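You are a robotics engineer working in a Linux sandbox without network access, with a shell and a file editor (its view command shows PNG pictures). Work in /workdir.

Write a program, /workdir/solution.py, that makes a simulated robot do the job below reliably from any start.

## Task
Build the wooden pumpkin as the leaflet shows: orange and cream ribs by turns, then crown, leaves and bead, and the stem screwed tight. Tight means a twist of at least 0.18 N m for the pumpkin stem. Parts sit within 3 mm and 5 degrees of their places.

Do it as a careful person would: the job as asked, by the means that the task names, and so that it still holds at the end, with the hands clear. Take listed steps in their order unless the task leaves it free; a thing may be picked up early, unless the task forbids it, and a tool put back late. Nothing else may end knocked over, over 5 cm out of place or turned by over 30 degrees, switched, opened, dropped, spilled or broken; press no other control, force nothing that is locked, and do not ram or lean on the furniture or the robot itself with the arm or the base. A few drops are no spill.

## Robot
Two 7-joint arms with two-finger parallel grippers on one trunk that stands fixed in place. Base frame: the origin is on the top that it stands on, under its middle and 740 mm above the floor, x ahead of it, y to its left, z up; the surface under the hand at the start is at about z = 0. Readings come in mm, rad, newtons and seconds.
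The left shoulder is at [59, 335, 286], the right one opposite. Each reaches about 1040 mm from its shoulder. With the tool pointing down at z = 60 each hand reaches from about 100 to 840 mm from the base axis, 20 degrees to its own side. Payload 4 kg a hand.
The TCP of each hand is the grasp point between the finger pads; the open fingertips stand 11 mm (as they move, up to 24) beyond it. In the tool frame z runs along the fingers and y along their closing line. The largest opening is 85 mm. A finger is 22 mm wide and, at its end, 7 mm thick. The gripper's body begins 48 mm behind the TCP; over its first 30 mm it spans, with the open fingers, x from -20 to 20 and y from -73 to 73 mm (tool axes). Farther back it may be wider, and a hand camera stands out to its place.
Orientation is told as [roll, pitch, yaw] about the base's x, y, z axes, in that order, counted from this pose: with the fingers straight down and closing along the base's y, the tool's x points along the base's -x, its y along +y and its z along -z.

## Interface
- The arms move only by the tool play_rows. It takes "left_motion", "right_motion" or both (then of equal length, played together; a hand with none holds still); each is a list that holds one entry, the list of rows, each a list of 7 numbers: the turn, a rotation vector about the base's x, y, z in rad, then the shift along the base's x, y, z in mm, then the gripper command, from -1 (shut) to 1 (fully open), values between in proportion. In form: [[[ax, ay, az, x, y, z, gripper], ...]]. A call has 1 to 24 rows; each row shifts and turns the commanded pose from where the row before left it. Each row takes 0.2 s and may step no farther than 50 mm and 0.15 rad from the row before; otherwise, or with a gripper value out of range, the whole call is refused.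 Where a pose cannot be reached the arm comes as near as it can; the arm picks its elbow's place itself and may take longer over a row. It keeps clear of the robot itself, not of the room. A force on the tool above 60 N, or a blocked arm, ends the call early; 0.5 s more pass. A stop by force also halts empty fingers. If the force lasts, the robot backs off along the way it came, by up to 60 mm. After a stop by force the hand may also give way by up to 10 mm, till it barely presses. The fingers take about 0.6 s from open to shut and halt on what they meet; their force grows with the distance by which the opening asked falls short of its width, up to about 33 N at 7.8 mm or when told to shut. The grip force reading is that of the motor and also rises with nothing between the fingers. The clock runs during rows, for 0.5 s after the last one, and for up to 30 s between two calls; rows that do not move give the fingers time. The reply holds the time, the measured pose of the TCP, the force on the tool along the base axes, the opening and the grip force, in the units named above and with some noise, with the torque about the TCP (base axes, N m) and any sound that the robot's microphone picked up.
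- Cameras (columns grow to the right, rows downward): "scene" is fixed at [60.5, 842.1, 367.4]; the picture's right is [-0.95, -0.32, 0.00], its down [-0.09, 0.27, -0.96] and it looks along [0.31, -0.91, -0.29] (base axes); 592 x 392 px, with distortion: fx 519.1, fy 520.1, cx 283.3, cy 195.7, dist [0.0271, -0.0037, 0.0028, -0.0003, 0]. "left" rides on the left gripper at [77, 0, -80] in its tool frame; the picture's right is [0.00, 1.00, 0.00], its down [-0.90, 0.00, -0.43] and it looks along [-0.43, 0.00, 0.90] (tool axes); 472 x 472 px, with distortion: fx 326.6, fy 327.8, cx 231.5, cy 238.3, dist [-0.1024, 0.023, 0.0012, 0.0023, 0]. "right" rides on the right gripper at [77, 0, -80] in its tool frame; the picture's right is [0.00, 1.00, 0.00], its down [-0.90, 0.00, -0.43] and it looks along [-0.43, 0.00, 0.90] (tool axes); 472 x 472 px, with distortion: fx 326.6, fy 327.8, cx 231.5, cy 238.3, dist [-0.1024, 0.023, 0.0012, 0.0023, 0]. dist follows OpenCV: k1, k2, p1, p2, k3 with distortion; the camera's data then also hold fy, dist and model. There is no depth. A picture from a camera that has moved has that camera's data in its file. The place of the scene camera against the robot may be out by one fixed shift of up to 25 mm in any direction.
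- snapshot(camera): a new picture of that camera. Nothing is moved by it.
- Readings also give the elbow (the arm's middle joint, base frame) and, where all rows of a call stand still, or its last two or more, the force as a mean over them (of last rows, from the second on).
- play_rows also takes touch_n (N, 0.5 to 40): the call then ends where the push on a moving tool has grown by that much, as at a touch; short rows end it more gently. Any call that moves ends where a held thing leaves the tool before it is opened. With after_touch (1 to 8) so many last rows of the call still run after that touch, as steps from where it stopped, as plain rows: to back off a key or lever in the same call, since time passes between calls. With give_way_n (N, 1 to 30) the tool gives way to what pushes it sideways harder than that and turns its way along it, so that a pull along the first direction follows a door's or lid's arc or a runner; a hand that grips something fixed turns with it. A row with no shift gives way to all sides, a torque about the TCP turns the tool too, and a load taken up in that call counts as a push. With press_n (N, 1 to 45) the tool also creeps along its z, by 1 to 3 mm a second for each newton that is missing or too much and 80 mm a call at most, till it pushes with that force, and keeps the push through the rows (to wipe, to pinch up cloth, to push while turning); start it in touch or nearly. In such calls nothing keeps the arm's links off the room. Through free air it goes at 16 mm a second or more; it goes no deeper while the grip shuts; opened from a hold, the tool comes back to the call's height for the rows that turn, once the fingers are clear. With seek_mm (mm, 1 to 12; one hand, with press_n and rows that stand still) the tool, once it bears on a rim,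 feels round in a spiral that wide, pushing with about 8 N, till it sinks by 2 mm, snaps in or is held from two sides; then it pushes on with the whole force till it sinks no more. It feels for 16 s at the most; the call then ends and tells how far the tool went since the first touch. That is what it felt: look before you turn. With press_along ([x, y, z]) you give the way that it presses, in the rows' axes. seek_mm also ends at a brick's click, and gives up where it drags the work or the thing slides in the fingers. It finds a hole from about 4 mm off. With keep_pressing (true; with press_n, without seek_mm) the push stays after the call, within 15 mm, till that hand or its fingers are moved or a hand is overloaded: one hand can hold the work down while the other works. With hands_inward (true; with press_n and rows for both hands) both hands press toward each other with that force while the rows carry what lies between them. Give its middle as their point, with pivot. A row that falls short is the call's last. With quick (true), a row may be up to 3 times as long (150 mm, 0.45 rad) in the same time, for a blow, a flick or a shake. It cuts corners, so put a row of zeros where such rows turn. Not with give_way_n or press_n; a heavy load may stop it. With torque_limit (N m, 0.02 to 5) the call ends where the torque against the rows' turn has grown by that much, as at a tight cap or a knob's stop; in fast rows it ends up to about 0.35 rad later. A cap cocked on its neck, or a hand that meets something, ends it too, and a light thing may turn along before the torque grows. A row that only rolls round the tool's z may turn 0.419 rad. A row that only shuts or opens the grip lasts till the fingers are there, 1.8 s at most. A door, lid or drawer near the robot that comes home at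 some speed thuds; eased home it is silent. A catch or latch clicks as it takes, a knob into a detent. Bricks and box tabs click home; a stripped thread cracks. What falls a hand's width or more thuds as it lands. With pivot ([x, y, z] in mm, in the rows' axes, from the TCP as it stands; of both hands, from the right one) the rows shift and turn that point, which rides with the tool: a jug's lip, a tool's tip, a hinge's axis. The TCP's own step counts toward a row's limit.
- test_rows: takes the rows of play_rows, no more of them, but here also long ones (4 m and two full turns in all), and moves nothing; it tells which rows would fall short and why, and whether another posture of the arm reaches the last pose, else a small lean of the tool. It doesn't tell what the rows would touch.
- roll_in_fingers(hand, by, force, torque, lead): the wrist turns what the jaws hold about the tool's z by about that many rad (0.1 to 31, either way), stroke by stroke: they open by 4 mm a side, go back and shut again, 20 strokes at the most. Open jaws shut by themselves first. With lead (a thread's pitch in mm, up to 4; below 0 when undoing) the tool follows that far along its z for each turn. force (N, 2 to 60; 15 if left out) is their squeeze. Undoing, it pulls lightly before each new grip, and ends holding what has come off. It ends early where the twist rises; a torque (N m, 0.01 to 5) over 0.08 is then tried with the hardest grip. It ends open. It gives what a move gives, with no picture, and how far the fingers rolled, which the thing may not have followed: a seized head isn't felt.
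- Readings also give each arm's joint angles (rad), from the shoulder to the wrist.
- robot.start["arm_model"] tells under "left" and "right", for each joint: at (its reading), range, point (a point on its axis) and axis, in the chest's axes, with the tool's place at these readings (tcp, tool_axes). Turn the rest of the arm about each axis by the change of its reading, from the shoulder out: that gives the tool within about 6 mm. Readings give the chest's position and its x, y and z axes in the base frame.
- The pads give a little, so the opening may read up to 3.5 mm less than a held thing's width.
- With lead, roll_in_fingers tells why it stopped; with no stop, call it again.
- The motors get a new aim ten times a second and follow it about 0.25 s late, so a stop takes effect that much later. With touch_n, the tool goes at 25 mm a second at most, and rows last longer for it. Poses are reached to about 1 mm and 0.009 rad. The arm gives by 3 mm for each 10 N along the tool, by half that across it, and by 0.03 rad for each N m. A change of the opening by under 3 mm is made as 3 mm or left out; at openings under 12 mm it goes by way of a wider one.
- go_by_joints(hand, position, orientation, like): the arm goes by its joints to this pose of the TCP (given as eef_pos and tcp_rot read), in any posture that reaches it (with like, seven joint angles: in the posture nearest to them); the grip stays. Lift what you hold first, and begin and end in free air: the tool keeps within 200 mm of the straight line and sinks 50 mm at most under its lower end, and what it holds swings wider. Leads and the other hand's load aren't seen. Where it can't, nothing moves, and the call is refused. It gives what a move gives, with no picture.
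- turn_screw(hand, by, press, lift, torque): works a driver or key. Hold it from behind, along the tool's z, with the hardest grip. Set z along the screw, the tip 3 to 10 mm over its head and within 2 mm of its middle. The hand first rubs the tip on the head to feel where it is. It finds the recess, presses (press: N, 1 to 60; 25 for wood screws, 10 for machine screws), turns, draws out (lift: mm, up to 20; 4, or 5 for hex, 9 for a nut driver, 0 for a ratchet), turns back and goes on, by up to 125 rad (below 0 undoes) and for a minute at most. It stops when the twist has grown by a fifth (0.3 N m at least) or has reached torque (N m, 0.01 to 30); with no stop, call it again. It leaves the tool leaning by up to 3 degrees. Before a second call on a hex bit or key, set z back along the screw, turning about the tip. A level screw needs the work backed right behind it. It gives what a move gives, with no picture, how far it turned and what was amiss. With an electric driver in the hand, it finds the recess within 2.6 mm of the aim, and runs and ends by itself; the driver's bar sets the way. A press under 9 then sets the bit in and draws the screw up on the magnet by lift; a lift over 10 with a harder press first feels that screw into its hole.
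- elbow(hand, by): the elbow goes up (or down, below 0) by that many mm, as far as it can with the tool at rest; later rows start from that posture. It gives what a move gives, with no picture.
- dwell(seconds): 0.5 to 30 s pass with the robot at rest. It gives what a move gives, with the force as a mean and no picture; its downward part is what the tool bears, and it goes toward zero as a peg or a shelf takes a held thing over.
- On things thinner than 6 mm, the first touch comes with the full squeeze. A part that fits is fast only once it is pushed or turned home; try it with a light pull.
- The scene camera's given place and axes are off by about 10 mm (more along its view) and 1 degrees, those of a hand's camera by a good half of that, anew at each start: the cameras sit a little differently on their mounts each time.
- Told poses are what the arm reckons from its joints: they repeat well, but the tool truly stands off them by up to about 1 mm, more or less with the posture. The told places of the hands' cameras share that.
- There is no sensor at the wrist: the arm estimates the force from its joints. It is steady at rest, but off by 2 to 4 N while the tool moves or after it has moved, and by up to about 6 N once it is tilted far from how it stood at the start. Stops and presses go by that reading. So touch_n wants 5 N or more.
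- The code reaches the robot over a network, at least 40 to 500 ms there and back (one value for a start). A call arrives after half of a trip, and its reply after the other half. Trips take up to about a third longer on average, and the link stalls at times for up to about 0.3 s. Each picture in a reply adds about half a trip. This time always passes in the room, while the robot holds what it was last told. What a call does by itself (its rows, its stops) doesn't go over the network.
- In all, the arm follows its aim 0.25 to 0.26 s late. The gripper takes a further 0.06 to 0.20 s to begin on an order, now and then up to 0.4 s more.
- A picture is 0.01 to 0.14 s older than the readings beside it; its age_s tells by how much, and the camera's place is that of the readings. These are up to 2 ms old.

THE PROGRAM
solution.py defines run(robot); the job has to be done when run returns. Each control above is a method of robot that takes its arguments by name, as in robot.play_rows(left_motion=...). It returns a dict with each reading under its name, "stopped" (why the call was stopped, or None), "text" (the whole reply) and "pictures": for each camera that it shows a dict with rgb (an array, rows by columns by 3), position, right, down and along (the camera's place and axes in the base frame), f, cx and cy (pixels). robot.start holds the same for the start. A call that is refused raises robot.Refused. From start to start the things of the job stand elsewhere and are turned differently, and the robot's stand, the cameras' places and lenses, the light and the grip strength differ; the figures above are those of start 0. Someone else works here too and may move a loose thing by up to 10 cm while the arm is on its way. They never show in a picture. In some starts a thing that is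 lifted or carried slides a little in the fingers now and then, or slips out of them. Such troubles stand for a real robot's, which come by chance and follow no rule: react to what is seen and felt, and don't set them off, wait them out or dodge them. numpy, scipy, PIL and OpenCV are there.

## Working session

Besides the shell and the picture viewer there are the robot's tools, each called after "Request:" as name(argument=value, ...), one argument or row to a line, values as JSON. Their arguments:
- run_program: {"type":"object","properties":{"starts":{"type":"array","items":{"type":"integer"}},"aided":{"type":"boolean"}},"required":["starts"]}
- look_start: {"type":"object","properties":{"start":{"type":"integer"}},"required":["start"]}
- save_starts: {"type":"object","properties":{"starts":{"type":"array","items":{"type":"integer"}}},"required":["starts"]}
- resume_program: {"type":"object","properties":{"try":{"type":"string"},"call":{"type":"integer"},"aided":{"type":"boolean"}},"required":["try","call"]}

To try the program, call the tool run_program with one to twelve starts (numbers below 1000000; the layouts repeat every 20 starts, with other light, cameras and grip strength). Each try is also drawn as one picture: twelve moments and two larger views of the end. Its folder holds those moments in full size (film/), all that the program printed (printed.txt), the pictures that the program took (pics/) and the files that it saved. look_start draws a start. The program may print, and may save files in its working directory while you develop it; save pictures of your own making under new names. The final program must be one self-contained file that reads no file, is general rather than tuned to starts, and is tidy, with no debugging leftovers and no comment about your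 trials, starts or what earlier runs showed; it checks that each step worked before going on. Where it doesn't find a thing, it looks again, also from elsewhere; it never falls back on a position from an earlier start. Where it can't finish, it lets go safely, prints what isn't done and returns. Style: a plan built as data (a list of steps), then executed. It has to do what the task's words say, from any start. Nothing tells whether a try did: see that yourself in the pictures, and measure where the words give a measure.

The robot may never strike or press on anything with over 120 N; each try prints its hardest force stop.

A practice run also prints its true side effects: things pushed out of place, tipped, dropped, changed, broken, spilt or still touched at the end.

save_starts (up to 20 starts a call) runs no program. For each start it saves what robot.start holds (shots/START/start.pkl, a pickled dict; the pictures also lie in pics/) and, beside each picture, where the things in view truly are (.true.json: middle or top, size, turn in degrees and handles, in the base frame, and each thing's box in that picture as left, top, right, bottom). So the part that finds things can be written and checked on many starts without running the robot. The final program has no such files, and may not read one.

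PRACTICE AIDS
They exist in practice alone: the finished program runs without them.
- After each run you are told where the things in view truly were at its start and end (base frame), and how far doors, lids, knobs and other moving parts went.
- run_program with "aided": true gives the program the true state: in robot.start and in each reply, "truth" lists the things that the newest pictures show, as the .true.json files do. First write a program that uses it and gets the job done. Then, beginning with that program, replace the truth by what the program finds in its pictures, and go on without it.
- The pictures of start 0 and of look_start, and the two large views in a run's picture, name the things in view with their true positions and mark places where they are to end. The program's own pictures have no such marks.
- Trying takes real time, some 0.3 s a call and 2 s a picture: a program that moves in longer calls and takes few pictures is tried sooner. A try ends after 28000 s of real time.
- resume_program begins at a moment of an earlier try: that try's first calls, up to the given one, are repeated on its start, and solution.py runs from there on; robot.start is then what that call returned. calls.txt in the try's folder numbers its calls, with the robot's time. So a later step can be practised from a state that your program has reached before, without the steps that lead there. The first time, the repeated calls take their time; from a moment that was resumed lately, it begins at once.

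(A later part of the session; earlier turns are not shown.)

```bash
cd /workdir && cat src/e_arm.py src/f_grasps.py src/g_hand.py
```

```text
# ------------------------------------------------------------------ arms, obstacles and free ways

class Arm:
    """The kinematics of one arm. Postures are planned with the elbow straight above the arm's line."""

    def __init__(self, model, chest):
        rest, points, axes = chest.copy(), [], []
        for angle, point, axis in zip(model["at"], np.array(model["point"]), unit(np.array(model["axis"]))):
            points.append(carry(rest, point))
            axes.append(rest[:3, :3] @ axis)
            rest = rest @ shift(*point) @ turn(*(-angle * axis)) @ shift(*-point)
        self.shoulder = np.append(points[0][:2], points[1][2])
        self.lengths = np.diff([points[1][2], points[3][2], points[5][2], carry(rest, model["tcp"])[2]])
        self.signs = np.sign(np.sum(axes, axis=1))
        self.tool_turn = np.eye(4)
        self.tool_turn[:3, :3] = Rotation.from_matrix(rest[:3, :3] @ np.transpose(model["tool_axes"])).as_matrix()
        self.low, self.high = np.sort(np.array(model["range"]) * self.signs[:, None], axis=1).T
        self.low[3], self.low[5] = 0.3, 0.2

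    def forward(self, joints):
        """Tool poses, elbows and wrists for a stack of postures."""
        upper = Rotation.from_euler("ZYZ", joints[:, :3])
        lower = upper * Rotation.from_euler("YZ", joints[:, 3:5])
        hand = lower * Rotation.from_euler("YZ", joints[:, 5:])
        elbow = self.shoulder + upper.apply([0, 0, self.lengths[0]])
        wrist = elbow + lower.apply([0, 0, self.lengths[1]])
        poses = np.tile(np.eye(4), (len(joints), 1, 1))
        poses[:, :3, :3] = hand.as_matrix()
        poses[:, :3, 3] = wrist + hand.apply([0, 0, self.lengths[2]])
        return poses @ self.tool_turn, elbow, wrist

    def inverse(self, poses):
        """Postures for a stack of tool poses, and how many rad each keeps from the joints' ends."""
        upper, lower, hand = self.lengths
        reach = poses[:, :3, 3] - hand * poses[:, :3, 2] - self.shoulder
        cosine = ((reach ** 2).sum(1) - upper ** 2 - lower ** 2) / (2 * upper * lower)
        bend = np.arccos(np.clip(cosine, -1, 1))
        heading = np.arctan2(reach[:, 1], reach[:, 0])
        lean = (np.arctan2(norm(reach[:, :2], axis=1), reach[:, 2])
                - np.arctan2(lower * np.sin(bend), upper + lower * np.cos(bend)))
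        forearm = Rotation.from_euler("ZY", np.column_stack([heading, lean + bend])).as_matrix()
        rest = forearm.transpose(0, 2, 1) @ poses[:, :3, :3] @ self.tool_turn[:3, :3].T
        joints = np.column_stack([heading, lean, 0 * lean, bend, np.arctan2(rest[:, 1, 2], rest[:, 0, 2]),
                                  np.arccos(np.clip(rest[:, 2, 2], -1, 1)), np.arctan2(rest[:, 2, 1], -rest[:, 2, 0])])
        return joints, self.slack(joints)

    def slack(self, joints):
        return (np.minimum(joints - self.low, self.high - joints) - [0.2, 0, 0, 0, 0.3, 0.02, 0.15]).min(-1)

    def links(self, joints):
        """Tool poses, and the middles of balls (LINK_RADII) that cover the arm from the shoulder on."""
        poses, elbow, wrist = self.forward(joints)
        flange = poses[:, :3, 3] - 200 * poses[:, :3, 2]
        spans = [(self.shoulder, elbow, 8), (elbow, wrist, 6), (wrist, flange, 3)]
        return poses, np.stack([a + (b - a) * k / n for a, b, n in spans for k in range(1, n + 1)], 1)


LINK_RADII = np.array([52.0] * 7 + [60.0] + [50.0] * 5 + [52.0] + [42.0] * 3)
NO_POINTS = np.zeros((0, 3))

# What is around an arm: shapes with their poses, and the links of the other arm.
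Around = namedtuple("Around", "shapes links")


class Thing:
    """Something on the bench. Its place is its pose on its support: the bench (None), a thing or a hand."""

    def __init__(self, name, shape, colours, grasps=(), restings=(np.eye(4),)):
        self.name, self.shape, self.colours, self.grasps, self.restings = name, shape, colours, grasps, restings
        self.place = self.support = self.seat = None

    def put(self, place, support=None):
        self.place, self.support = place, support

    @property
    def pose(self):
        if self.place is None or self.support is None:
            return self.place
        return None if self.support.pose is None else self.support.pose @ self.place

    @property
    def middle(self):
        return carry(self.pose, self.shape.middle)


class Room:
    """What the arms must keep clear of."""

    def __init__(self, arms, things):
        self.things = things
        self.fixed = [(TRUNK, np.eye(4))] + [(Shape(Solid(circle(49, 16), [0, arm.shoulder[2] + 50])),
                                              shift(*arm.shoulder[:2])) for arm in arms]
        self.bench, self.wall, self.unsure = None, None, []

    def on(self, support):
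        return [thing for thing in self.things if thing.support is support]

    def placed(self, without=()):
        """Shapes and poses of the things that stand at a known place."""
        return [(thing.shape, thing.pose) for thing in self.things if thing.pose is not None
                and thing not in without and (thing.support is None or thing.support in self.things)]

    def whole(self, thing):
        """The shape of a thing together with all that sits on it."""
        if not self.on(thing):
            return thing.shape
        return Shape(*thing.shape.solids,
                     *(solid.moved(part.place) for part in self.on(thing) for solid in part.shape.solids))

    def distance(self, points, obstacles, within):
        """Distance of points from the obstacles and the wall."""
        result = np.full(points.shape[:-1], 1e3) if self.wall is None else self.wall[3] - points @ self.wall[:3]
        low, high = points.reshape(-1, 3).min(0), points.reshape(-1, 3).max(0)
        for shape, pose in obstacles:
            middle = carry(pose, shape.middle)
            if norm(middle - np.clip(middle, low, high)) < norm(shape.high - shape.middle) + within:
                result = np.minimum(result, shape.distance(pose, points, within))
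        return result

    def clearance(self, arm, joints, width, around, load=NO_POINTS):
        """The room round arm, hand and the load's points in each of these postures; big parts must leave more."""
        poses, links = arm.links(joints)
        hand = hand_shape(round(width)).points
        spare = np.append(np.interp(-hand[:, 2], [0, 45, 110], [0, 3, 8]), np.zeros(len(load)))
        points = carry(poses, np.vstack([hand, load]))
        strayed = np.stack([carry(turn(z=lag), links[:, 7] - arm.shoulder) for lag in (-0.7, 0.7)], 1) + arm.shoulder
        rooms = [points[..., 2] + 8 - 2 * spare,
                 self.distance(points, around.shapes, 40) - spare,
                 self.distance(points, self.fixed, 40) - 6,
                 norm(points[:, ::5, None] - links[:, None, :6], axis=-1) - LINK_RADII[0] - 5,
                 np.minimum(self.distance(links, around.shapes, 100), links[..., 2]) - LINK_RADII - 12,
                 self.distance(links[:, 3:], self.fixed, 100) - LINK_RADII[3:] - 10,
                 self.distance(strayed, [], 100) - LINK_RADII[7],
                 norm(points[:, ::5, None] - around.links, axis=-1) - LINK_RADII - 22,
                 norm(links[:, :, None] - around.links, axis=-1) - LINK_RADII - LINK_RADII[:, None] - 25]
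        return np.min([room.reshape(len(joints), -1).min(1) for room in rooms], 0)


def joint_way(start, end):
    """How far it is between postures, each joint counting by how much it swings the hand."""
    return norm((end - start) * [1.5, 1.5, 1, 1.2, 1, 1, 0.4], axis=-1)


def joint_line(start, end, step=0.06):
    return np.linspace(start, end, 2 + int(joint_way(start, end) / step))


def pose_line(corners, step=12.0):
    """Poses along straight lines through these corner poses."""
    poses = [corners[0]]
    for start, end in zip(corners, corners[1:]):
        rotation, way = turn_between(start, end), end[:3, 3] - start[:3, 3]
        count = 1 + int(max(norm(way) / step, norm(rotation) / 0.08))
        for part in np.arange(1, count + 1) / count:
            pose = turn(*(part * rotation)) @ start
            pose[:3, 3] = start[:3, 3] + part * way
            poses.append(pose)
    return np.array(poses)


def stopovers(arm, start, goal):
    """Postures that a way may lead through: above, behind and beside both ends, and scattered high between them."""
    poses, _, wrists = arm.forward(np.array([start, goal]))
    raised = np.array([shift(*(pull * (arm.shoulder - wrist)[:2]), up) @ pose @ shift(z=-back)
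                       for pose, wrist in zip(poses, wrists) for pull in (0.0, 0.15, -0.15)
                       for up, back in ((70, 0), (0, 70), (150, 0), (70, 90), (260, 0))])
    beside = np.array([shift(*way, 35) @ pose for pose in poses for way in circle(55, 6)])
    joints, slack = arm.inverse(np.vstack([raised, beside]))
    chance = np.random.default_rng(0).uniform(size=(60, 7))
    scattered = start + (goal - start) * chance[:, :1]
    scattered[:, 0] += 1.4 * (chance[:, 1] - 0.5)
    scattered[:, 1] = chance[:, 2] * 0.9 - 0.3
    scattered[:, 3] = 1.1 + 0.9 * chance[:, 3] - 0.8 * scattered[:, 1]
    scattered[:, 4] *= chance[:, 4]
    scattered[:, 5] = np.minimum(np.pi - scattered[:, 1] - scattered[:, 3], 1.9)
    scattered[:, 6] = start[6] + (goal - start)[6] * chance[:, 6]
    return np.vstack([joints[slack > 0], scattered[arm.slack(scattered) > 0]])


def free_way(arm, start, goal, clearance, margin):
    """Corner postures of a clear way between two postures, or None. Near its ends it may have less room."""
    corners = np.vstack([start, goal, stopovers(arm, start, goal)])
    first, last = clearance(corners[:2]) - 1.5

    def clear(joints):
        needed = np.minimum(first + 25 * joint_way(start, joints), last + 25 * joint_way(goal, joints))
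        return clearance(joints) > np.minimum(needed, margin)

    @lru_cache(maxsize=None)
    def passable(one, other):
        line = joint_line(corners[one], corners[other])
        return all(clear(line[k::4]).all() for k in (2, 0, 1, 3) if k < len(line))

    if passable(0, 1):
        return corners[:2]
    corners = corners[clear(corners)]
    lengths = joint_way(corners[:, None], corners) + 0.3
    for _ in range(400):
        before, route = dijkstra(lengths, indices=1, return_predecessors=True)[1], [0]
        if before[0] < 0:
            break
        while route[-1] != 1:
            route.append(before[route[-1]])
        blocked = next((leg for leg in zip(route, route[1:]) if not passable(*leg)), None)
        if blocked is None:
            return corners[route]
        lengths[blocked] = lengths[blocked[::-1]] = np.inf
    return None


# ------------------------------------------------------------------ ways to hold each part

# A grasp: the tool's pose in the part's frame, the opening before and the width in the grip, a cost,
# and whether a part that is held like this can be fitted to the pumpkin.
Grasp = namedtuple("Grasp", "pose opening width cost fits")
DOWN = np.diag([-1.0, 1.0, -1.0, 1.0])
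FLIPS = (np.eye(4), turn(z=np.pi))
LEANS = (0, 10, -10, 20, -20, 30, -30, 40, -40)

# How a rib and the stem lie on the bench.
RIB_LYING = [shift(z=3) @ turn(x=side * np.pi / 2) @ shift(-68, 0, -80) for side in (1, -1)]
STEM_LYING = shift(z=13) @ turn(y=radians(94)) @ shift(z=-22.5)


def edge_grasp(pose, x, y, heading, width, lean, flip, cost=0.0, fits=True):
    """Takes a thing that lies at this pose by its edges, around the point x, y, fingertips just off the top."""
    lean = radians(lean)
    corner = shift(x, y, 1.0) @ turn(z=heading) @ shift(x=-np.clip(12 * lean, -2, 2)) @ turn(y=lean)
    tool = corner @ shift(x=-np.clip(40 * lean, -8.5, 8.5)) @ DOWN @ shift(z=-fingertip(width)) @ flip
    return Grasp(inv(pose) @ tool, min(85, width + 20), width, cost + (lean / 0.3) ** 2, fits)


def rib_grasps():
    """By the faces at the top of the arch, leaning in the rib's plane; or across the band, as it lies flat."""
    grasps = [Grasp(shift(68, 0, 126) @ turn(y=radians(lean)) @ DOWN @ shift(z=-12) @ flip, 20, 6,
                    (lean / 20) ** 2 + 1.5 * (flip is FLIPS[0]), True)
              for lean in (0, 10, -10, 20, -20, 30, 40) for flip in FLIPS]
    for pose in RIB_LYING:
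        for x, z, slope in ((88.2, 85.5, 90), (84.4, 64.6, 70), (75.7, 48.9, 51), (63.2, 37.3, 35)):
            along = pose[:3, :3] @ [np.cos(radians(slope)), 0, np.sin(radians(slope))]
            grasps += [edge_grasp(pose, *carry(pose, (x, 0, z))[:2], np.arctan2(along[1], along[0]), 21, lean, flip, 1, False)
                       for lean in LEANS[:7] for flip in FLIPS]
    return grasps


def disc_grasps(width):
    return [edge_grasp(np.eye(4), 0, 0, radians(heading), width, lean, FLIPS[0])
            for heading in range(0, 360, 12) for lean in LEANS]


def leaf_grasps(shape):
    """Across the eye, where the rod can't tip it; or, only to move it, across the blade or end to end."""
    outline = shape.solids[0].outline
    widest = outline[outline[:, 1].argmax()]
    holds = [(-2 * np.cos(heading), heading, 26, abs(heading), True) for heading in radians([0, 12, -12])]
    holds += [(widest[0] - 2, 0, 2 * widest[1], 0.0, False)]
    holds += [(shape.middle[0], np.pi / 2, np.ptp(outline[:, 0]), 2.0, False)] * int(np.ptp(outline[:, 0]) < 70)
    return [edge_grasp(np.eye(4), x, 0, heading, width, lean, flip, cost, fits)
            for x, heading, width, cost, fits in holds for lean in LEANS for flip in FLIPS]


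def stem_grasps():
    """Along its axis, to screw it on; or from the side, leaning far enough to stand it up."""
    grasps = [Grasp(flat(0, 0, radians(heading), 24) @ DOWN @ shift(z=-fingertip(27)), 46, 27, 0.0, True)
              for heading in range(0, 360, 60)]
    return grasps + [edge_grasp(STEM_LYING, 10 - 0.17 * lean, 0, 0, 26, lean, flip, abs(lean) / 15 - (lean / 17) ** 2, False)
                     for lean in (*LEANS, 45, 50, 55, 60) for flip in FLIPS]


def rod_grasps():
    """By the smooth part of the rod."""
    return [Grasp(flat(0, 0, radians(heading), 155) @ turn(y=radians(lean)) @ DOWN @ shift(z=-8), 32, 8, (lean / 20) ** 2, False)
            for heading in range(0, 360, 30) for lean in (0, 20, -20)]


# ------------------------------------------------------------------ driving one hand

class Hand:
    """One arm with its gripper and its camera. The aim is the pose that the arm was last told to take."""

    def __init__(self, robot, side):
        self.robot, self.side = robot, side
        self.arm = Arm(robot.start["arm_model"][side], shift(*robot.start["chest position"]))
        self.load = self.grasp = None
        self.note(robot.start)
        self.aim, self.opening = self.pose, self.width
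        self.camera = inv(self.pose) @ View(robot.start["pictures"][side], self).told
        self.mounting, self.calibrated, self.tint, self.rest = np.eye(4), False, None, None

    def note(self, reply):
        reading = {key.partition("_")[2]: value for key, value in reply.items() if key.startswith(self.side)}
        self.pose = shift(*reading["eef_pos"])
        self.pose[:3, :3] = Rotation.from_euler("xyz", reading["tcp_rot"]).as_matrix() @ DOWN[:3, :3]
        self.width, self.joints, self.elbow = reading["width"], reading["joint angles"], np.array(reading["elbow"])
        self.force, self.moment = np.array(reading["wrist_force"]), np.array(reading["moment"])
        self.reply = reply
        if self.load and not self.opening and (self.width < self.grasp.width / 2 or "left the tool" in str(reply["stopped"])):
            thing, self.load, self.aim = self.load, None, self.pose
            thing.put(thing.pose)
            raise Lost(thing)
        return reply["stopped"]

    @property
    def posture(self):
        return self.arm.inverse(self.pose[None])[0][0]

    def rows(self, poses):
        command = float(np.clip(self.opening / 42.5 - 1, -1, 1))
        return [[*turn_between(start, end).tolist(), *(end - start)[:3, 3].tolist(), command]
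                for start, end in zip([self.aim, *poses], poses)]

    def play(self, poses, **options):
        """Goes through these poses, one a row. Tells why it stopped early, if it did."""
        for first in range(0, len(poses), 24):
            some = poses[first:first + 24]
            stopped = self.note(self.robot.play_rows(**{self.side + "_motion": [self.rows(some)]}, **options))
            if stopped:
                line = pose_line([self.aim, *some], 0.2)
                nearest = min(line, key=lambda pose: apart(pose, self.pose))
                self.aim = nearest if apart(nearest, self.pose) < 3 else self.pose
                return stopped
            self.aim = some[-1] if apart(some[-1], self.pose) < 8 else self.pose
        return None

    def move(self, *corners, step=20.0, **options):
        return self.play(pose_line([self.aim, *corners], step)[1:], **options)

    def glide(self, *corners, **options):
        """A move that is meant to meet nothing."""
        if stopped := self.move(*corners, **options):
            raise Failed(stopped)

    def grip(self, opening):
        self.opening = opening
        self.play([self.aim])

    def follow(self, way):
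        """Goes along straight lines in joint space through these postures."""
        poses = []
        for start, end in zip(way, way[1:]):
            line = self.arm.forward(joint_line(start, end, 0.008))[0]
            rows = np.cumsum([0] + [max(norm((b - a)[:3, 3]) / 40, norm(turn_between(a, b)) / 0.125)
                                    for a, b in zip(line, line[1:])])
            marks = np.linspace(0, rows[-1], 2 + int(rows[-1]))
            poses += [line[np.abs(rows - mark).argmin()] for mark in marks]
        return self.play(poses)

    @property
    def twisted(self):
        """Whether the arm has strayed from the kind of posture that the plans reckon with."""
        return abs(self.joints[2]) > 1.4 or norm(self.arm.forward(self.posture[None])[1][0] - self.elbow) > 170

    def swing_to(self, pose):
        """Goes to a pose high in free air by the joints, ending with the elbow up."""
        angles = Rotation.from_matrix(pose[:3, :3] @ DOWN[:3, :3]).as_euler("xyz")
        like = self.arm.inverse(pose[None])[0][0] * self.arm.signs
        self.note(self.robot.go_by_joints(hand=self.side, position=pose[:3, 3].tolist(),
                                          orientation=angles.tolist(), like=like.tolist()))
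        self.aim = pose if apart(pose, self.pose) < 5 else self.pose

    def wait(self, seconds=0.5):
        self.note(self.robot.dwell(seconds=seconds))

    def look(self):
        self.wait()
        return View(self.robot.snapshot(camera=self.side)["pictures"][self.side], self)
```

```bash
cd /workdir && cat src/h_moving.py src/i_watching.py src/j_finding_again.py
```

```text
# ------------------------------------------------------------------ the shop, and moving about in it

class Shop:
    """The robot, the kit and what is known of where everything is."""

    def __init__(self, robot):
        self.robot = robot
        self.hands = [Hand(robot, side) for side in ("left", "right")]
        self.working = self.hands[0]
        things = [Thing("leaflet", LEAFLET, ["paper"]), Thing("base", BASE, ["walnut"], rod_grasps()),
                  Thing("crown", CROWN, ["walnut"], disc_grasps(66)), Thing("bead", BEAD, ["beech"], disc_grasps(28)),
                  Thing("large leaf", LARGE_LEAF, ["green"], leaf_grasps(LARGE_LEAF)),
                  Thing("small leaf", SMALL_LEAF, ["yellow"], leaf_grasps(SMALL_LEAF)),
                  Thing("stem", STEM, ["bark"], stem_grasps(), [STEM_LYING, np.eye(4)])]
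        for colour, shown in (("orange", ["orange"]), ("cream", ["cream", "beech"])):
            things.append(rack := Thing(f"{colour} rack", RACK, shown))
            for number, seat in enumerate(RACK_SEATS, 1):
                things.append(rib := Thing(f"{colour} rib {number}", RIB, [colour], rib_grasps(), RIB_LYING))
                rib.put(seat, rack)
        self.things = {thing.name: thing for thing in things}
        self.base = self.things["base"]
        self.room = Room([hand.arm for hand in self.hands], things)

    def other(self, hand):
        return self.hands[hand is self.hands[0]]

    def around(self, hand, without=(), posture=None):
        """What a hand must keep clear of. The other arm rests, unless it holds something or has a posture given."""
        other = self.other(hand)
        if posture is None:
            posture = other.posture if other.load and other.load not in without else other.rest
        (tool,), (links,) = other.arm.links(posture[None])
        shapes = self.room.placed(without) + self.room.unsure + [(hand_shape(round(other.width)), tool)]
        if other.load and other.load not in without:
            shapes.append((other.load.shape, tool @ other.load.place))
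        return Around(shapes, links)


def choose_rests(shop):
    """Gives each arm a folded posture, as far to its own side as the wall allows.

    An arm that stands by the wall must not lean back, as its elbow may then swing to any side.
    """
    for hand in shop.hands:
        outward, around = np.sign(hand.arm.shoulder[1]), Around([], np.full((len(LINK_RADII), 3), 1e4))
        cramped = shop.room.distance(hand.arm.shoulder[None], [], 0)[0] < 260
        if cramped:
            hand.arm.low[1] = 0.06
        poses = np.array([flat(*hand.arm.shoulder[:2], outward * radians(heading))
                          @ flat(370 if cramped else 270, 0, outward * np.pi / 2, 430) @ DOWN for heading in range(60, -31, -15)])
        postures = hand.arm.inverse(poses)[0]
        room = shop.room.clearance(hand.arm, postures, 85, around)
        hand.rest = postures[np.argmax(room > min(room.max() - 5, 35))]


def carried_points(hand):
    """Points in the tool's frame that stand for the load, as it is and after sliding a little."""
    if hand.load is None:
        return np.array([[0, side * hand.width / 2, 42.0] for side in (-1, 0, 1)])
    points = carry(hand.load.place, hand.load.shape.points)
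    return np.vstack([points, points[::3] + [0, 0, 10]])


def go(shop, hand, goal):
    """Takes the hand by a clear way to a posture, with the other arm where it is."""
    around, load = shop.around(hand, posture=shop.other(hand).posture), carried_points(hand)
    clearance = partial(shop.room.clearance, hand.arm, width=hand.width, around=around, load=load)
    for tries_left in (3, 2, 1, 0):
        if apart(hand.pose, hand.arm.forward(goal[None])[0][0]) < 5:
            return
        ways = (free_way(hand.arm, hand.posture, goal, clearance, margin) for margin in (20, 11, 5))
        way = next((way for way in ways if way is not None), None)
        if way is None or not tries_left:
            raise NoWay(f"the {hand.side} hand has no clear way")
        if stopped := hand.follow(way):
            raise Failed(stopped)


def rest(shop, hand):
    go(shop, hand, hand.rest)
    if hand.twisted:
        with suppress(shop.robot.Refused):
            hand.swing_to(hand.aim)


def travel(shop, hand, pose):
    """Takes the hand to a pose. The other arm first gets out of the way, unless it holds something."""
    if shop.other(hand).load is None:
        rest(shop, shop.other(hand))
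        shop.working = hand
    if hand.twisted and hand.load is None:
        rest(shop, hand)
    go(shop, hand, hand.arm.inverse(pose[None])[0][0])


def room_along(shop, hand, corners, width, around, load=NO_POINTS):
    """The clearance of a hand that goes straight through these poses; below zero if it can't."""
    joints, slack = hand.arm.inverse(pose_line(corners, 15.0))
    if slack.min() < 0 or np.abs(np.diff(joints, axis=0)).max(initial=0) > 0.6:
        return -1.0
    return shop.room.clearance(hand.arm, joints, width, around, load).min()


def effort(hand, poses):
    """How awkward each of these poses is for the hand, infinite if it is out of reach; and the postures."""
    joints, slack = hand.arm.inverse(poses)
    stretch = norm(poses[:, :2, 3] - hand.arm.shoulder[:2], axis=1)
    lowest = carry(poses, [(102, 0, -85), (-57, 0, -86), (0, 0, -200)])[..., 2].min(1)
    return np.where((slack > 0.02) & (lowest > 9), 4 * np.maximum(0.3 - slack, 0) + (np.maximum(stretch - 400, 0) / 200) ** 2, np.inf), joints


VIEW_LEANS = np.array([(forward, aside) for _ in range(18) for forward in (-40, -20, 0, 20, 40) for aside in (-20, 0, 20)])
VIEW_TURNS = np.array([turn(z=radians(20 * (k // 15))) @ turn(radians(aside), radians(forward)) @ DOWN
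                       for k, (forward, aside) in enumerate(VIEW_LEANS)])


def leaning(lean=(0, 0), unlike=()):
    """The wish for a view with the tool leaning about so, and from another side than in the given views."""
    def cost(cameras):
        likeness = [np.exp(-(norm(cameras[:, :3, :3] - view.told[:3, :3], axis=(1, 2)) / 1.2) ** 2) for view in unlike]
        return norm(VIEW_LEANS - lean, axis=1) / 15 + 2.5 * sum(likeness)
    return cost


def look_at(shop, point, distance, wish=leaning(), hands=None, without=()):
    """Takes a picture of a point from a clear place, with a free hand."""
    options = []
    for hand in hands or [hand for hand in shop.hands if hand.load is None]:
        cameras, poses = VIEW_TURNS @ hand.camera, VIEW_TURNS.copy()
        eyes = point - distance * cameras[:, :3, :3] @ unit(np.array([0, -0.15, 1]))
        poses[:, :3, 3] = eyes - cameras[:, :3, 3]
        costs, joints = effort(hand, poses)
        costs += wish(cameras) + 0.5 * joint_way(joints, hand.posture) + (hand is not shop.working)
        options += [(costs[k], hand, poses[k], eyes[k]) for k in np.nonzero(np.isfinite(costs))[0]]
    spots, best = point + np.array([(0, 0, 8), (25, 0, 8), (-25, 0, 8), (0, 25, 8), (0, -25, 8)]), None
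    for cost, hand, pose, eye in sorted(options, key=lambda option: option[0]):
        if best and cost > best[0]:
            break
        screens = shop.room.placed(without) + shop.room.fixed
        cost += 6 * np.any([shape.hides(place, spots, eye, 2.0) for shape, place in screens], 0).mean()
        if not best or cost < best[0]:
            if room_along(shop, hand, [pose], hand.width, shop.around(hand), carried_points(hand)) > 15:
                best = cost, hand, pose
    if best is None:
        raise NoWay("no hand can look there")
    travel(shop, best[1], best[2])
    return best[1].look()


# ------------------------------------------------------------------ measuring where things are

def family(shop, thing):
    return [thing, *shop.room.on(thing)]


def in_the_way(shop, thing):
    """Everything else that may hide a thing."""
    held = [(hand.load.shape, hand.load.pose) for hand in shop.hands if hand.load not in (None, thing)]
    held += [(finger_shape(round(hand.width)), hand.pose) for hand in shop.hands if hand.load is thing]
    return shop.room.placed(family(shop, thing)) + shop.room.fixed + held


def fit_on_bench(shop, thing, view, reach=0.0, swing=0.0):
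    """Fits a thing that rests on the bench to a picture, first searching that far round its last known pose."""
    shape, others, pose = shop.room.whole(thing), in_the_way(shop, thing), thing.pose
    if thing.shape in (BASE, RACK):
        pose = flat(*pose[:2, 3], yaw_of(pose))
        spread = (3, 3, 1, 0.003, 0.003, 0.05) if view.hand.calibrated else (8, 8, 8, 0.02, 0.02, 0.1)
    else:
        spread = (3, 3, 0, 0, 0, 0.1 * (shape not in ROUND))
    if reach:
        poses = nearby_poses(pose, shape.middle, reach, swing * (spread[5] > 0), int(reach / 1.7))
        pose = best_pose(view, shape, poses, others)
    return fit_pose([view], shape, pose, spread, others)


def seen(fit):
    return fit.share > 0.5 and fit.count >= 25


def calibrate(shop, hand):
    """Finds how the hand's camera sits on its mount, from pictures of the base from several sides."""
    base, first, views, matches = shop.base, shop.base.pose, [], []

    def errors(guess):
        pose, mounting = first @ flat(*guess[:3]), nudge(guess[3:])
        return np.concatenate([found.weight * misfit(view, pose, found, view.told @ mounting)
                               for view, found in zip(views, matches)] + [guess / [30, 30, 1, 3, 3, 3, 0.005, 0.005, 0.005]])

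    hand.grip(85)
    guess, hand.mounting = np.zeros(9), np.eye(4)
    for lean, distance in [((0, 0), 290), ((-20, 0), 250), ((0, 20), 240), ((20, 0), 250), ((0, -20), 290), ((-20, 0), 240)]:
        view = look_at(shop, carry(base.pose, (0, 0, 60)), distance, leaning(lean, views), [hand], [base])
        fit = fit_on_bench(shop, base, view, 26, SLOT_ANGLE / 2)
        log("   calibrate", hand.side, round(fit.share, 2), fit.count, fit.pose[:3, 3])
        if not seen(fit):
            raise Lost(base)
        pose = fit.pose @ turn(z=SLOT_ANGLE * round(wrap(yaw_of(base.pose) - yaw_of(fit.pose)) / SLOT_ANGLE))
        views.append(view)
        matches.append(match_edges(view, BASE, pose, in_the_way(shop, base), 0))
        for tolerance in (5.0, 0.6):
            result = least_squares(errors, guess, loss="soft_l1", f_scale=tolerance, x_scale="jac")
            guess = result.x
        base.put(first @ flat(*guess[:3]))
        hand.mounting = nudge(guess[3:])
    log("   mounting", guess[3:6], 1000 * guess[6:], np.quantile(np.abs(result.fun), 0.8))
    if np.quantile(np.abs(result.fun), 0.8) > 0.7:
        raise Failed("the pictures of the base do not agree")
    hand.calibrated = True


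def measure(shop, thing, view):
    """Takes the pose of a thing on the bench from a close picture."""
    fit = fit_on_bench(shop, thing, view, 8 * (thing.shape not in (BASE, RACK)), 0.15)
    log("   measure", thing.name, round(fit.share, 2), fit.count, (inv(thing.pose) @ fit.pose)[:3, 3], 1000 * turn_between(thing.pose, fit.pose))
    if not seen(fit):
        raise Lost(thing)
    thing.put(fit.pose)


def sits(shop, thing, view):
    """Whether a part is to be seen in its seat."""
    fit = fit_pose([view], thing.shape, thing.seat.pose, (1, 1, 3, 0.03, 0.03, 0.03), in_the_way(shop, thing))
    off = inv(thing.seat.pose) @ fit.pose
    log("   sits", thing.name, round(fit.share, 2), fit.count, carry(off, thing.shape.middle) - thing.shape.middle, 1000 * turn_between(np.eye(4), off), true_offset(shop, None, thing.seat.pose, thing))
    return fit.share > 0.72 and fit.count >= 20 and abs(carry(off, thing.shape.middle)[2] - thing.shape.middle[2]) < 3.5


def fit_in_hand(shop, hand, view, spread, search=False):
    """Fits the hand's load to a picture; the search covers the ways in which it can slide between the pads."""
    thing, pads = hand.load, hand.pose @ shift(z=fingertip(hand.width) - 8)
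    pose, others = thing.pose, in_the_way(shop, thing)
    if search:
        slides = itertools.product(np.linspace(-12, 12, 17), np.linspace(-12, 12, 17), np.linspace(-0.24, 0.24, 17))
        poses = pads @ np.array([shift(x, 0, z) @ turn(y=angle) for x, z, angle in slides]) @ inv(pads) @ pose
        pose = best_pose(view, thing.shape, poses, others)
    fit = fit_pose([view], thing.shape, pose, spread, others, pads)
    change = inv(pads) @ fit.pose @ inv(thing.pose) @ pads
    log("   hold", thing.name, round(fit.share, 2), fit.count, change[:3, 3], 1000 * turn_between(np.eye(4), change), "width", hand.width, true_offset(shop, hand, fit.pose))
    return fit


def edge_on(hand):
    """Whether the hand holds a rib by its faces, so that its own camera sees only the rib's edge."""
    return hand.load.shape is RIB and abs(hand.load.place[1, 1]) > 0.9


def check_hold(shop, hand, view):
    """Corrects the load's pose in the fingers from the hand's own picture. Tells whether that was enough."""
    thing = hand.load
    if edge_on(hand):
        fit = fit_in_hand(shop, hand, view, (2, 1, 2, 0.003, 0, 0.003))
        slid = carry(fit.pose, thing.shape.middle) - thing.middle
        if not seen(fit) or norm(slid) > 3.2:
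            return False
        place = inv(hand.pose) @ shift(z=-slid[2]) @ fit.pose
    else:
        fit = fit_in_hand(shop, hand, view, (2, 1, 1, 0.015, 0.04, 0.05))
        if fit.share < 0.75:
            searched = fit_in_hand(shop, hand, view, (3, 1, 3, 0.015, 0.1, 0.1), True)
            fit = max(fit, searched, key=lambda either: either.share)
        if not seen(fit):
            return False
        place = inv(hand.pose) @ fit.pose
    thing.put(place, hand)
    return True


def look_from_side(shop, hand):
    """Measures the load's pose in the fingers with the other hand's camera."""
    thing, other = hand.load, shop.other(hand)
    view = look_at(shop, thing.middle, 230, lambda cameras: 8 - 8 * np.abs(cameras[:, :3, 2] @ hand.pose[:3, 1]), [other])
    hand.wait()
    fit = fit_in_hand(shop, hand, view, (3, 0.7, 3, 0, 0.1, 0), True)
    if not seen(fit):
        raise Failed(f"the {thing.name} is not to be seen in the fingers")
    place = inv(hand.pose) @ fit.pose
    place[1, 3] = thing.place[1, 3]
    thing.put(place, hand)
    rest(shop, other)


# ------------------------------------------------------------------ looking for things

# Where the hands look round from before anything is known: ahead, aside, up, the first yaw and the lean in degrees.
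LOOKOUTS = [(350, 170, 440, 20, -8), (330, 80, 470, 50, 8)]
PUMPKIN_RANGE = Shape(Solid(circle(200, 24), [0, 215]))


def look_round(hand, lookout):
    """Pictures all round from high over the bench."""
    (x, y, z, first_yaw, lean), outward, views = lookout, np.sign(hand.arm.shoulder[1]), []
    poses = [flat(x, outward * y, outward * radians(yaw), z) @ turn(y=radians(lean)) @ DOWN for yaw in range(first_yaw, 331, 70)]
    for posture in hand.arm.inverse(np.array([*poses, flat(375, outward * 240, outward * np.pi, 430) @ DOWN]))[0]:
        if stopped := hand.follow([hand.posture, posture]):
            raise Failed(stopped)
        if len(views) < len(poses):
            views.append(hand.look())
    return views


def guess_pose(shop, thing, views, allowed=1.0):
    """Where the pictures' colours put a thing, or None."""
    allowed = np.float32(depth_within(shop.room.bench, GRID) > 12) * allowed
    shape = BASE if thing is shop.base else shop.room.whole(thing)
    score, pose = likely_pose(views, shape, thing.colours, thing.restings, shop.room.placed(family(shop, thing)), allowed)
    log("   guess", thing.name, round(score, 2), carry(pose, shape.middle), round(np.degrees(yaw_of(pose))))
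    return pose if score > 0.3 else None


def size_up(shop, views, names):
    """Finds the bench, these big things and the wall behind the leaflet. Tells whether all were found."""
    room, things = shop.room, [shop.things[name] for name in names]
    room.bench = bench_outline(views)
    for thing in things:
        thing.put(guess_pose(shop, thing, views))
    if any(thing.pose is None for thing in things):
        return False
    room.wall = max(sides_of(room.bench), key=lambda side: side[:3] @ shop.things["leaflet"].pose[:3, 0]) - (0, 0, 0, 8)
    choose_rests(shop)
    return True


def colour_share(view, thing):
    """How much of a thing's middle plane shows its colours."""
    pixels = view.pixels(carry(thing.pose, thing.shape.points))
    return view.sample(colour_votes(view, thing.colours, []), pixels[None])[0, :, 0].mean()


def settle(shop, thing, view, pose):
    """Fits a thing to a close picture from a guess, which may be turned end for end or, for the base, by some slots."""
    before, fits = thing.pose, []
    ways = 10 if thing is shop.base and shop.room.on(thing) else 1 if thing.shape in ROUND else 2
    for way in range(ways):
        thing.put(pivoted(pose, thing.shape.middle, 2 * np.pi * way / ways))
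        fit = fit_on_bench(shop, thing, view, 15, SLOT_ANGLE / 2 if thing is shop.base else 0.25)
        thing.put(fit.pose)
        fits.append((fit.share + 0.2 * sum(colour_share(view, part) for part in shop.room.on(thing)), fit))
    fit = max(fits, key=lambda scored: scored[0])[1]
    log("   settle", thing.name, [(round(a, 2), round(b.share, 2), b.count) for a, b in fits], true_offset(shop, None, fit.pose, thing))
    thing.put(fit.pose if fit.share > 0.6 and seen(fit) else before)
    return thing.place is fit.pose


def least_seen(shop, thing, views, hope):
    """The point of the bench round which most hope is left that the pictures have not ruled out."""
    known = shop.room.placed(family(shop, thing))
    weight = from_above(views, [colour_votes(view, thing.colours, known) for view in views], 0)[1]
    left = hope * np.exp(-weight / 0.5) * (shop.room.distance(GRID + (0, 0, 5), known + shop.room.fixed, 20) > 10)
    return GRID.reshape(-1, 3)[(cv2.GaussianBlur(left, (0, 0), 50 / CELL) * (left > 0.3 * hope)).argmax()]


def search(shop, thing, views=()):
    """Finds a thing on the bench: in the given pictures, else round its last place, else where no picture has shown."""
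    views, allowed = list(views), np.ones(GRID.shape[:2], np.float32)
    hope = 1.0 * (depth_within(shop.room.bench, GRID) > 12)
    if thing.pose is not None:
        hope /= 1 + (norm((GRID - thing.middle)[..., :2], axis=-1) / 150) ** 4
    for _ in range(20):
        pose = guess_pose(shop, thing, views, allowed) if views else None
        point = least_seen(shop, thing, views, hope) if pose is None else carry(pose, thing.shape.middle)
        distance = 400 if pose is None else 190 + norm(thing.shape.high - thing.shape.middle)
        distance += 140 * bool(shop.room.unsure)
        log("   search", thing.name, "at", point, distance, "call", shop.robot.n)
        with suppress(NoWay):
            views.append(look_at(shop, point, distance, leaning(unlike=views[-1:]), without=family(shop, thing)))
            if pose is not None and settle(shop, thing, views[-1], pose):
                return
        near = norm((GRID - point)[..., :2], axis=-1) < 30
        hope[near] = 0
        allowed[near] *= 1 if pose is None else 0.6
    raise NoWay(f"the {thing.name} is not to be found")


def find_again(shop, thing):
    """Finds a thing that has been moved or has slipped from the fingers."""
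    if thing is shop.base:
        shop.room.unsure = [(PUMPKIN_RANGE, thing.pose)]
        for hand in shop.hands:
            rest(shop, hand)
    elif thing.seat and norm((thing.pose - thing.seat.pose)[:2, 3]) < 40:
        thing.put(thing.seat.place, thing.seat.support)
        view = look_at(shop, thing.middle, 250, leaning((0, 20)), without=[thing])
        measure(shop, thing.support, view)
        if sits(shop, thing, view):
            return
    if thing.shape not in (BASE, RACK):
        thing.put(flat(*thing.middle[:2], 0) @ thing.restings[0])
        thing.seat = None
    search(shop, thing)
    shop.room.unsure = []
```

```bash
cd /workdir && cat src/j_handling.py src/k_fitting.py
```

```text
# ------------------------------------------------------------------ choosing how to bring a part to its place

class Spot:
    """A place for a part: on the bench (support None), on a thing, or in the air for the taker's move."""

    def __init__(self, place, support=None, cost=0.0, taker=None):
        self.place, self.support, self.cost, self.taker = place, support, cost, taker

    @property
    def pose(self):
        return self.place if self.support is None else self.support.pose @ self.place


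Move = namedtuple("Move", "hand grasp goal cost")
STAND_OFF = shift(z=-85)


def way_out(thing, pose, support, tool):
    """The tool's poses as it draws a part from its place out into free air."""
    if support is None:
        return [tool, shift(z=12) @ tool, shift(z=12) @ tool @ shift(z=-40)]
    if thing.shape is RIB:
        return [tool, shift(z=14) @ tool, shift(*pose[:3, :3] @ [20, 0, 44]) @ tool]
    return [tool, shift(z=max(ROD_TOP - pose[2, 3], 0) + 30) @ tool]


def room_at(shop, hand, thing, grasp, spot):
    """The clearance for taking a part from this spot, or for leaving it there."""
    around, load = shop.around(hand, family(shop, thing)), carry(inv(grasp.pose), thing.shape.points)
    on_rod = spot.support is shop.base and thing.shape is not RIB
    tool = shift(z=12 * on_rod) @ spot.pose @ grasp.pose
    if spot.taker:
        return room_to_hand_over(shop, hand, thing, tool, load, spot)
    room = room_along(shop, hand, [tool, tool @ STAND_OFF], grasp.opening, around)
    if room > 0:
        way = way_out(thing, spot.pose, spot.support, tool)
        room = min(room, room_along(shop, hand, way, grasp.width, around),
                   room_along(shop, hand, way[-1:], grasp.width, around, load))
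    return room


def room_to_hand_over(shop, giver, thing, tool, load, spot):
    taker, grasp = spot.taker.hand, spot.taker.grasp
    other_tool, postures = spot.pose @ grasp.pose, giver.arm.inverse(np.array([tool, tool @ STAND_OFF]))[0]
    around = shop.around(taker, [thing], postures[0])
    room = room_along(shop, taker, [other_tool, other_tool @ STAND_OFF], grasp.opening, around)
    if room > 0:
        around = shop.around(giver, [thing], taker.arm.inverse(other_tool[None])[0][0])
        room = min(room, room_along(shop, giver, [tool, tool @ STAND_OFF], 42, around),
                   room_along(shop, giver, [tool], 42, shop.around(giver, [thing]), load))
    return room


def choose_move(shop, thing, start, goals, holds, onward=bool):
    """The easiest move from a spot (None: the part is in the hand) to any goal from which onward finds a way."""
    options, places = [], np.array([goal.pose for goal in goals]).reshape(-1, 1, 4, 4)
    for hand, grasps in holds:
        grasps = [grasp for grasp in grasps if grasp.fits or not any(goal.support is shop.base for goal in goals)]
        tools = np.array([grasp.pose for grasp in grasps]).reshape(-1, 4, 4)
        costs, joints = np.array([grasp.cost + 0.7 * (hand is not shop.working) for grasp in grasps]), hand.posture[None]
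        if start and grasps:
            efforts, joints = effort(hand, start.pose @ tools)
            costs += efforts + 0.3 * effort(hand, start.pose @ tools @ STAND_OFF)[0]
        usable = np.nonzero(np.isfinite(costs))[0]
        if len(usable) and goals:
            efforts, there = effort(hand, (places @ tools[usable]).reshape(-1, 4, 4))
            total = (efforts.reshape(len(goals), -1) + costs[usable] + np.array([[goal.cost] for goal in goals])
                     + 0.2 * joint_way(there.reshape(len(goals), -1, 7), joints[usable] if start else joints))
            options += [(total[k, n], hand, grasps[usable[n]], goals[k]) for k, n in np.argwhere(np.isfinite(total))]
    room_to_take, checks, best = {}, 0, None
    for cost, hand, grasp, goal in sorted(options, key=lambda option: option[0]):
        if best and cost >= best.cost - 0.3 or checks > (60 if best else 600):
            break
        if (hand, id(grasp)) not in room_to_take:
            room_to_take[hand, id(grasp)] = room_at(shop, hand, thing, grasp, start) if start else 7
        room = room_to_take[hand, id(grasp)]
        if room > 1 and (not best or cost + max(7 - room, 0) < best.cost) and onward(goal):
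            room, checks = min(room, room_at(shop, hand, thing, grasp, goal)), checks + 1
            if room > 1 and (not best or cost + max(7 - room, 0) < best.cost):
                best = Move(hand, grasp, goal, cost + max(7 - room, 0))
    return best


def free_stops(shop, thing):
    """Spots on the bench with room around them, between the things that stand on it."""
    standing = [other.middle for other in shop.things.values() if other.support is None and other.place is not None]
    hull = cv2.convexHull(np.float32([point[:2] for point in standing + [hand.arm.shoulder for hand in shop.hands]]))
    points = np.array([(x, y, 5.0) for x in range(-100, 700, 50) for y in range(-600, 601, 50)
                       if cv2.pointPolygonTest(hull, (x, y), False) > 0])
    obstacles = shop.room.placed([thing]) + shop.room.fixed
    room = shop.room.distance(points, obstacles, 200) - norm(thing.shape.high - thing.shape.middle)
    costs = np.maximum(130 - room, 0) / 30 + norm(points[:, :2] - (380, 0), axis=1) / 200
    return [Spot(flat(*points[k, :2], radians(yaw)) @ resting, cost=costs[k])
            for k in np.argsort(costs)[:25] if room[k] > 25 for yaw in range(0, 360, 30) for resting in thing.restings]


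def meetings(thing, taker):
    """Spots in the air in front of the robot, for passing a part to the hand that makes this move."""
    poses = np.array([flat(x, y, radians(yaw), 330) @ turn(x=radians(tilt)) @ turn(y=radians(lean)) @ shift(*-thing.shape.middle)
                      for x, y in ((380, 0), (380, 130), (380, -130), (280, 0)) for yaw in range(0, 360, 30)
                      for tilt in (-50, -35, 35, 50) for lean in (0, -25, 25)])
    costs = effort(taker.hand, poses @ taker.grasp.pose)[0] + effort(taker.hand, poses @ taker.grasp.pose @ STAND_OFF)[0]
    return [Spot(pose, cost=cost, taker=taker) for pose, cost in zip(poses, costs) if np.isfinite(cost)]


def holds_of(shop, thing, start):
    if start is None:
        return [(thing.support, [thing.support.grasp._replace(pose=inv(thing.place))])]
    return [(hand, thing.grasps) for hand in shop.hands]


def last_move(shop, thing, start, goals):
    """A move that takes a part to one of its goals; a rib that is taken by its edges goes by way of the other hand."""
    holds = holds_of(shop, thing, start)
    move = choose_move(shop, thing, start, goals, holds)
    if move or thing.shape is not RIB or start and start.support:
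        return move
    moves = []
    for giver, grasps in holds:
        if taker := choose_move(shop, thing, None, goals, [(shop.other(giver), thing.grasps)]):
            by_edges = [grasp for grasp in grasps if not grasp.fits]
            moves.append(choose_move(shop, thing, start, meetings(thing, taker), [(giver, by_edges)]))
    return min(filter(None, moves), key=lambda either: either.cost, default=None)


def next_move(shop, thing, goals):
    """The next move toward a part's goals: straight there if it can be, else by one or two stops on the bench."""
    stops = free_stops(shop, thing)

    @lru_cache(maxsize=None)
    def first_move(start, stops_left):
        if not stops_left:
            return last_move(shop, thing, start, goals)
        return choose_move(shop, thing, start, stops, holds_of(shop, thing, start),
                           lambda stop: first_move(stop, stops_left - 1))

    here = None if thing.support in shop.hands else Spot(thing.place, thing.support)
    if move := first_move(here, 0) or first_move(here, 1) or first_move(here, 2):
        return move
    raise NoWay(f"no hand has a way to move the {thing.name}")


# ------------------------------------------------------------------ taking, passing and fitting parts

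def close_on(shop, thing, hand, grasp):
    """Brings a hand to a part, by a last look at it, and shuts the fingers on it."""
    hand.grip(grasp.opening)
    travel(shop, hand, thing.pose @ grasp.pose @ STAND_OFF)
    if thing.support not in shop.hands:
        measure(shop, thing.support or thing, hand.look())
    tool = thing.pose @ grasp.pose
    hand.glide(tool @ shift(z=-32))
    if hand.move(tool, step=5, touch_n=9) and apart(hand.pose, tool) > 4:
        raise Lost(thing)
    hand.grip(0)
    log("   gripped", hand.width, grasp.width, hand.force)
    if abs(hand.width - grasp.width) > 0.2 * grasp.width + 2:
        hand.grip(grasp.opening)
        raise Lost(thing)


def take(shop, thing, move):
    """Takes a part from the bench, its rack or the other hand."""
    hand, grasp, support = move.hand, move.grasp, thing.support
    close_on(shop, thing, hand, grasp)
    pose, place = thing.pose, inv(hand.pose) @ thing.pose
    closing = turn(*np.cross(place[:3, :3] @ grasp.pose[:3, 1], (0, 1, 0)))
    thing.put(shift(y=-(closing @ place @ grasp.pose)[1, 3]) @ closing @ place, hand)
    hand.load, hand.grasp = thing, grasp
    if support in shop.hands:
        let_go(support)
    else:
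        way = way_out(thing, pose, support, hand.aim)
        hand.glide(way[1], step=5)
        hand.glide(way[-1])


def let_go(hand):
    hand.load = None
    hand.grip(min(hand.width + 10, 85))
    hand.glide(hand.aim @ STAND_OFF)


def know_hold(shop, hand, view):
    if not check_hold(shop, hand, view):
        look_from_side(shop, hand)
        check_hold(shop, hand, hand.look())


def pass_on(shop, thing, move):
    travel(shop, move.hand, move.goal.pose @ inv(thing.place))
    know_hold(shop, move.hand, move.hand.look())
    take(shop, thing, move.goal.taker)


def set_down(shop, thing, move):
    hand, pose = move.hand, move.goal.pose
    travel(shop, hand, way_out(thing, pose, None, pose @ inv(thing.place))[-1])
    know_hold(shop, hand, hand.look())
    hand.glide(shift(z=8) @ pose @ inv(thing.place), step=10)
    hand.move(shift(z=-10) @ hand.aim, step=2, touch_n=6)
    thing.put(pose)
    let_go(hand)
    measure(shop, thing, hand.look())


def steer(hand, tip, goal):
    """Brings a point of the load over a goal. The joints stick, so it goes by what they read."""
    for _ in range(3):
        error = (goal - carry(hand.load.pose, tip))[:2]
        if norm(error) < 0.35:
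            break
        hand.glide(shift(*error * (0.9 if norm(error) > 1 else 0.7)) @ hand.aim)


def height_over(seat, hand):
    return (inv(seat) @ hand.load.pose)[2, 3]


def sink(hand, seat, height, force=7):
    """Lowers the load toward a height over its seat till it is held up. Tells how high it is then."""
    stopped = hand.move(shift(z=height - height_over(seat, hand)) @ hand.aim, step=2, touch_n=force)
    log("      sink to", round(height, 1), carry(inv(seat) @ hand.load.pose, RIB_TABS).ravel() - RIB_TABS.ravel() if hand.load.shape is RIB else (inv(seat) @ hand.load.pose)[:3, 3], hand.force, bool(stopped))
    return height_over(seat, hand)


def feel_for_hole(hand, seat):
    """Slides a part that bears on the rod's end round until the rod finds its hole. Tells how high it is then."""
    hand.play([hand.aim] * 2, press_n=8, press_along=[0, 0, -1], seek_mm=3)
    hand.aim = hand.pose
    log("      seek", (inv(seat) @ hand.load.pose)[:3, 3], hand.force, hand.reply["stopped"], hand.reply["text"][-300:].split("\n")[-2:])
    return height_over(seat, hand)


def sight_seat(shop, hand, place):
    """Measures the pumpkin and the load in one picture. Gives the load's seat, or None if the load has slid."""
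    view = hand.look()
    measure(shop, shop.base, view)
    return shop.base.pose @ place if check_hold(shop, hand, view) else None


def enter(shop, hand, place, offset):
    """One try at lowering the load into its place, aiming beside it by the offset. Tells whether it went in."""
    thing = hand.load
    tip, entry = (RIB_TABS.mean(0), TAB_LENGTH) if thing.shape is RIB else (np.zeros(3), ROD_TOP - place[2, 3])
    if hand.move(shift(z=entry + 12) @ shop.base.pose @ place @ inv(thing.place), step=5, touch_n=8):
        return False
    seat = sight_seat(shop, hand, place)
    if seat is None or hand.move(seat @ shift(*offset, entry + 3) @ inv(thing.place), step=3, touch_n=7):
        return False
    steer(hand, tip, carry(seat @ shift(*offset), tip))
    if thing.shape is RIB:
        if sink(hand, seat, -2.5) > 2.5:
            return False
        seat = sight_seat(shop, hand, place)
        return seat is not None and norm((carry(inv(seat) @ thing.pose, tip) - tip)[:2]) < 2.5
    if sink(hand, seat, entry - 10) > entry - 2.5 and feel_for_hole(hand, seat) > entry - 2.5:
        return False
    end = 8 if thing.shape is CROWN else -2.5
    return thing.shape is STEM or height_over(seat, hand) < end + 4 or sink(hand, seat, end, 12) < end + 6


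# Each try: the offset to aim at, and whether the other hand first looks at a rib from the side.
TRIES = [((0, 0), False), ((0, 0), True), ((-1.2, 0), False), ((1.2, 0), False), ((0, 1.2), True), ((0, -1.2), False),
         ((-1.2, 1.2), True), ((1.2, -1.2), False), ((1.2, 1.2), False), ((-1.2, -1.2), True), ((-2.4, 0), False), ((2.4, 0), False)]


def fit_part(shop, thing, move):
    """Brings the held part to its place on the pumpkin and leaves it there."""
    hand, place = move.hand, move.goal.place

    def hover():
        seat = shop.base.pose @ place
        return way_out(thing, seat, shop.base, seat @ inv(thing.place))[-1]

    above = shift(z=ROD_TOP + 20 - carry(hover() @ thing.place, thing.shape.points)[:, 2].min()) @ hover()
    if thing.shape is RIB and room_along(shop, hand, [above], hand.width, shop.around(hand), carried_points(hand)) > 5:
        travel(shop, hand, above)
        sight_seat(shop, hand, place)
    travel(shop, hand, hover())
    thing.seat = move.goal
    slid = sight_seat(shop, hand, place) is None
    for offset, look_first in TRIES:
        if slid or look_first and thing.shape is RIB:
            look_from_side(shop, hand)
        if enter(shop, hand, place, offset):
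            break
        hand.glide(shift(z=14) @ hand.aim, hover(), step=7)
        slid = sight_seat(shop, hand, place) is None
    else:
        raise Failed(f"the {thing.name} does not go in")
    thing.put(place, shop.base)
    let_go(hand)
    view = hand.look()
    measure(shop, shop.base, view)
    if not sits(shop, thing, view):
        raise Lost(thing)


def bring(shop, thing, places):
    """Brings a part to one of its places on the pumpkin, by as many moves as it takes."""
    while thing.support is not shop.base:
        move = next_move(shop, thing, [Spot(place, shop.base) for place in places(shop, thing)])
        log(thing.name, move.hand.side, "cost", round(move.cost, 2), "to", "hand" if move.goal.taker else "base" if move.goal.support else move.goal.place[:3, 3], "call", shop.robot.n, "t", shop.robot.last["time"], "cpu", round(time.process_time()))
        if move.hand.load is None:
            thing.seat = thing.support and Spot(thing.place, thing.support)
            take(shop, thing, move)
        (pass_on if move.goal.taker else fit_part if move.goal.support else set_down)(shop, thing, move)
        checkpoint(shop, thing.name)


def tighten(shop, stem):
    """Screws the stem down until the twist has risen well past what is asked."""
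    move = choose_move(shop, stem, None, [stem.seat], [(hand, stem.grasps) for hand in shop.hands])
    if move is None:
        raise NoWay("no hand has a way to the stem")
    hand = move.hand
    close_on(shop, stem, hand, move.grasp)
    for _ in range(10):
        stopped = hand.note(shop.robot.roll_in_fingers(hand=hand.side, by=31, force=20, torque=0.26, lead=1.0))
        log("   roll", stopped, hand.pose[:3, 3], hand.moment, hand.reply["text"].split("\n")[-2:], hand.reply["time"])
        if stopped:
            break
    hand.aim, hand.opening = hand.pose, hand.width
    let_go(hand)
    view = hand.look()
    measure(shop, shop.base, view)
    stem.seat = Spot(shift(z=-4) @ stem.place, shop.base)
    sits(shop, stem, view)
```

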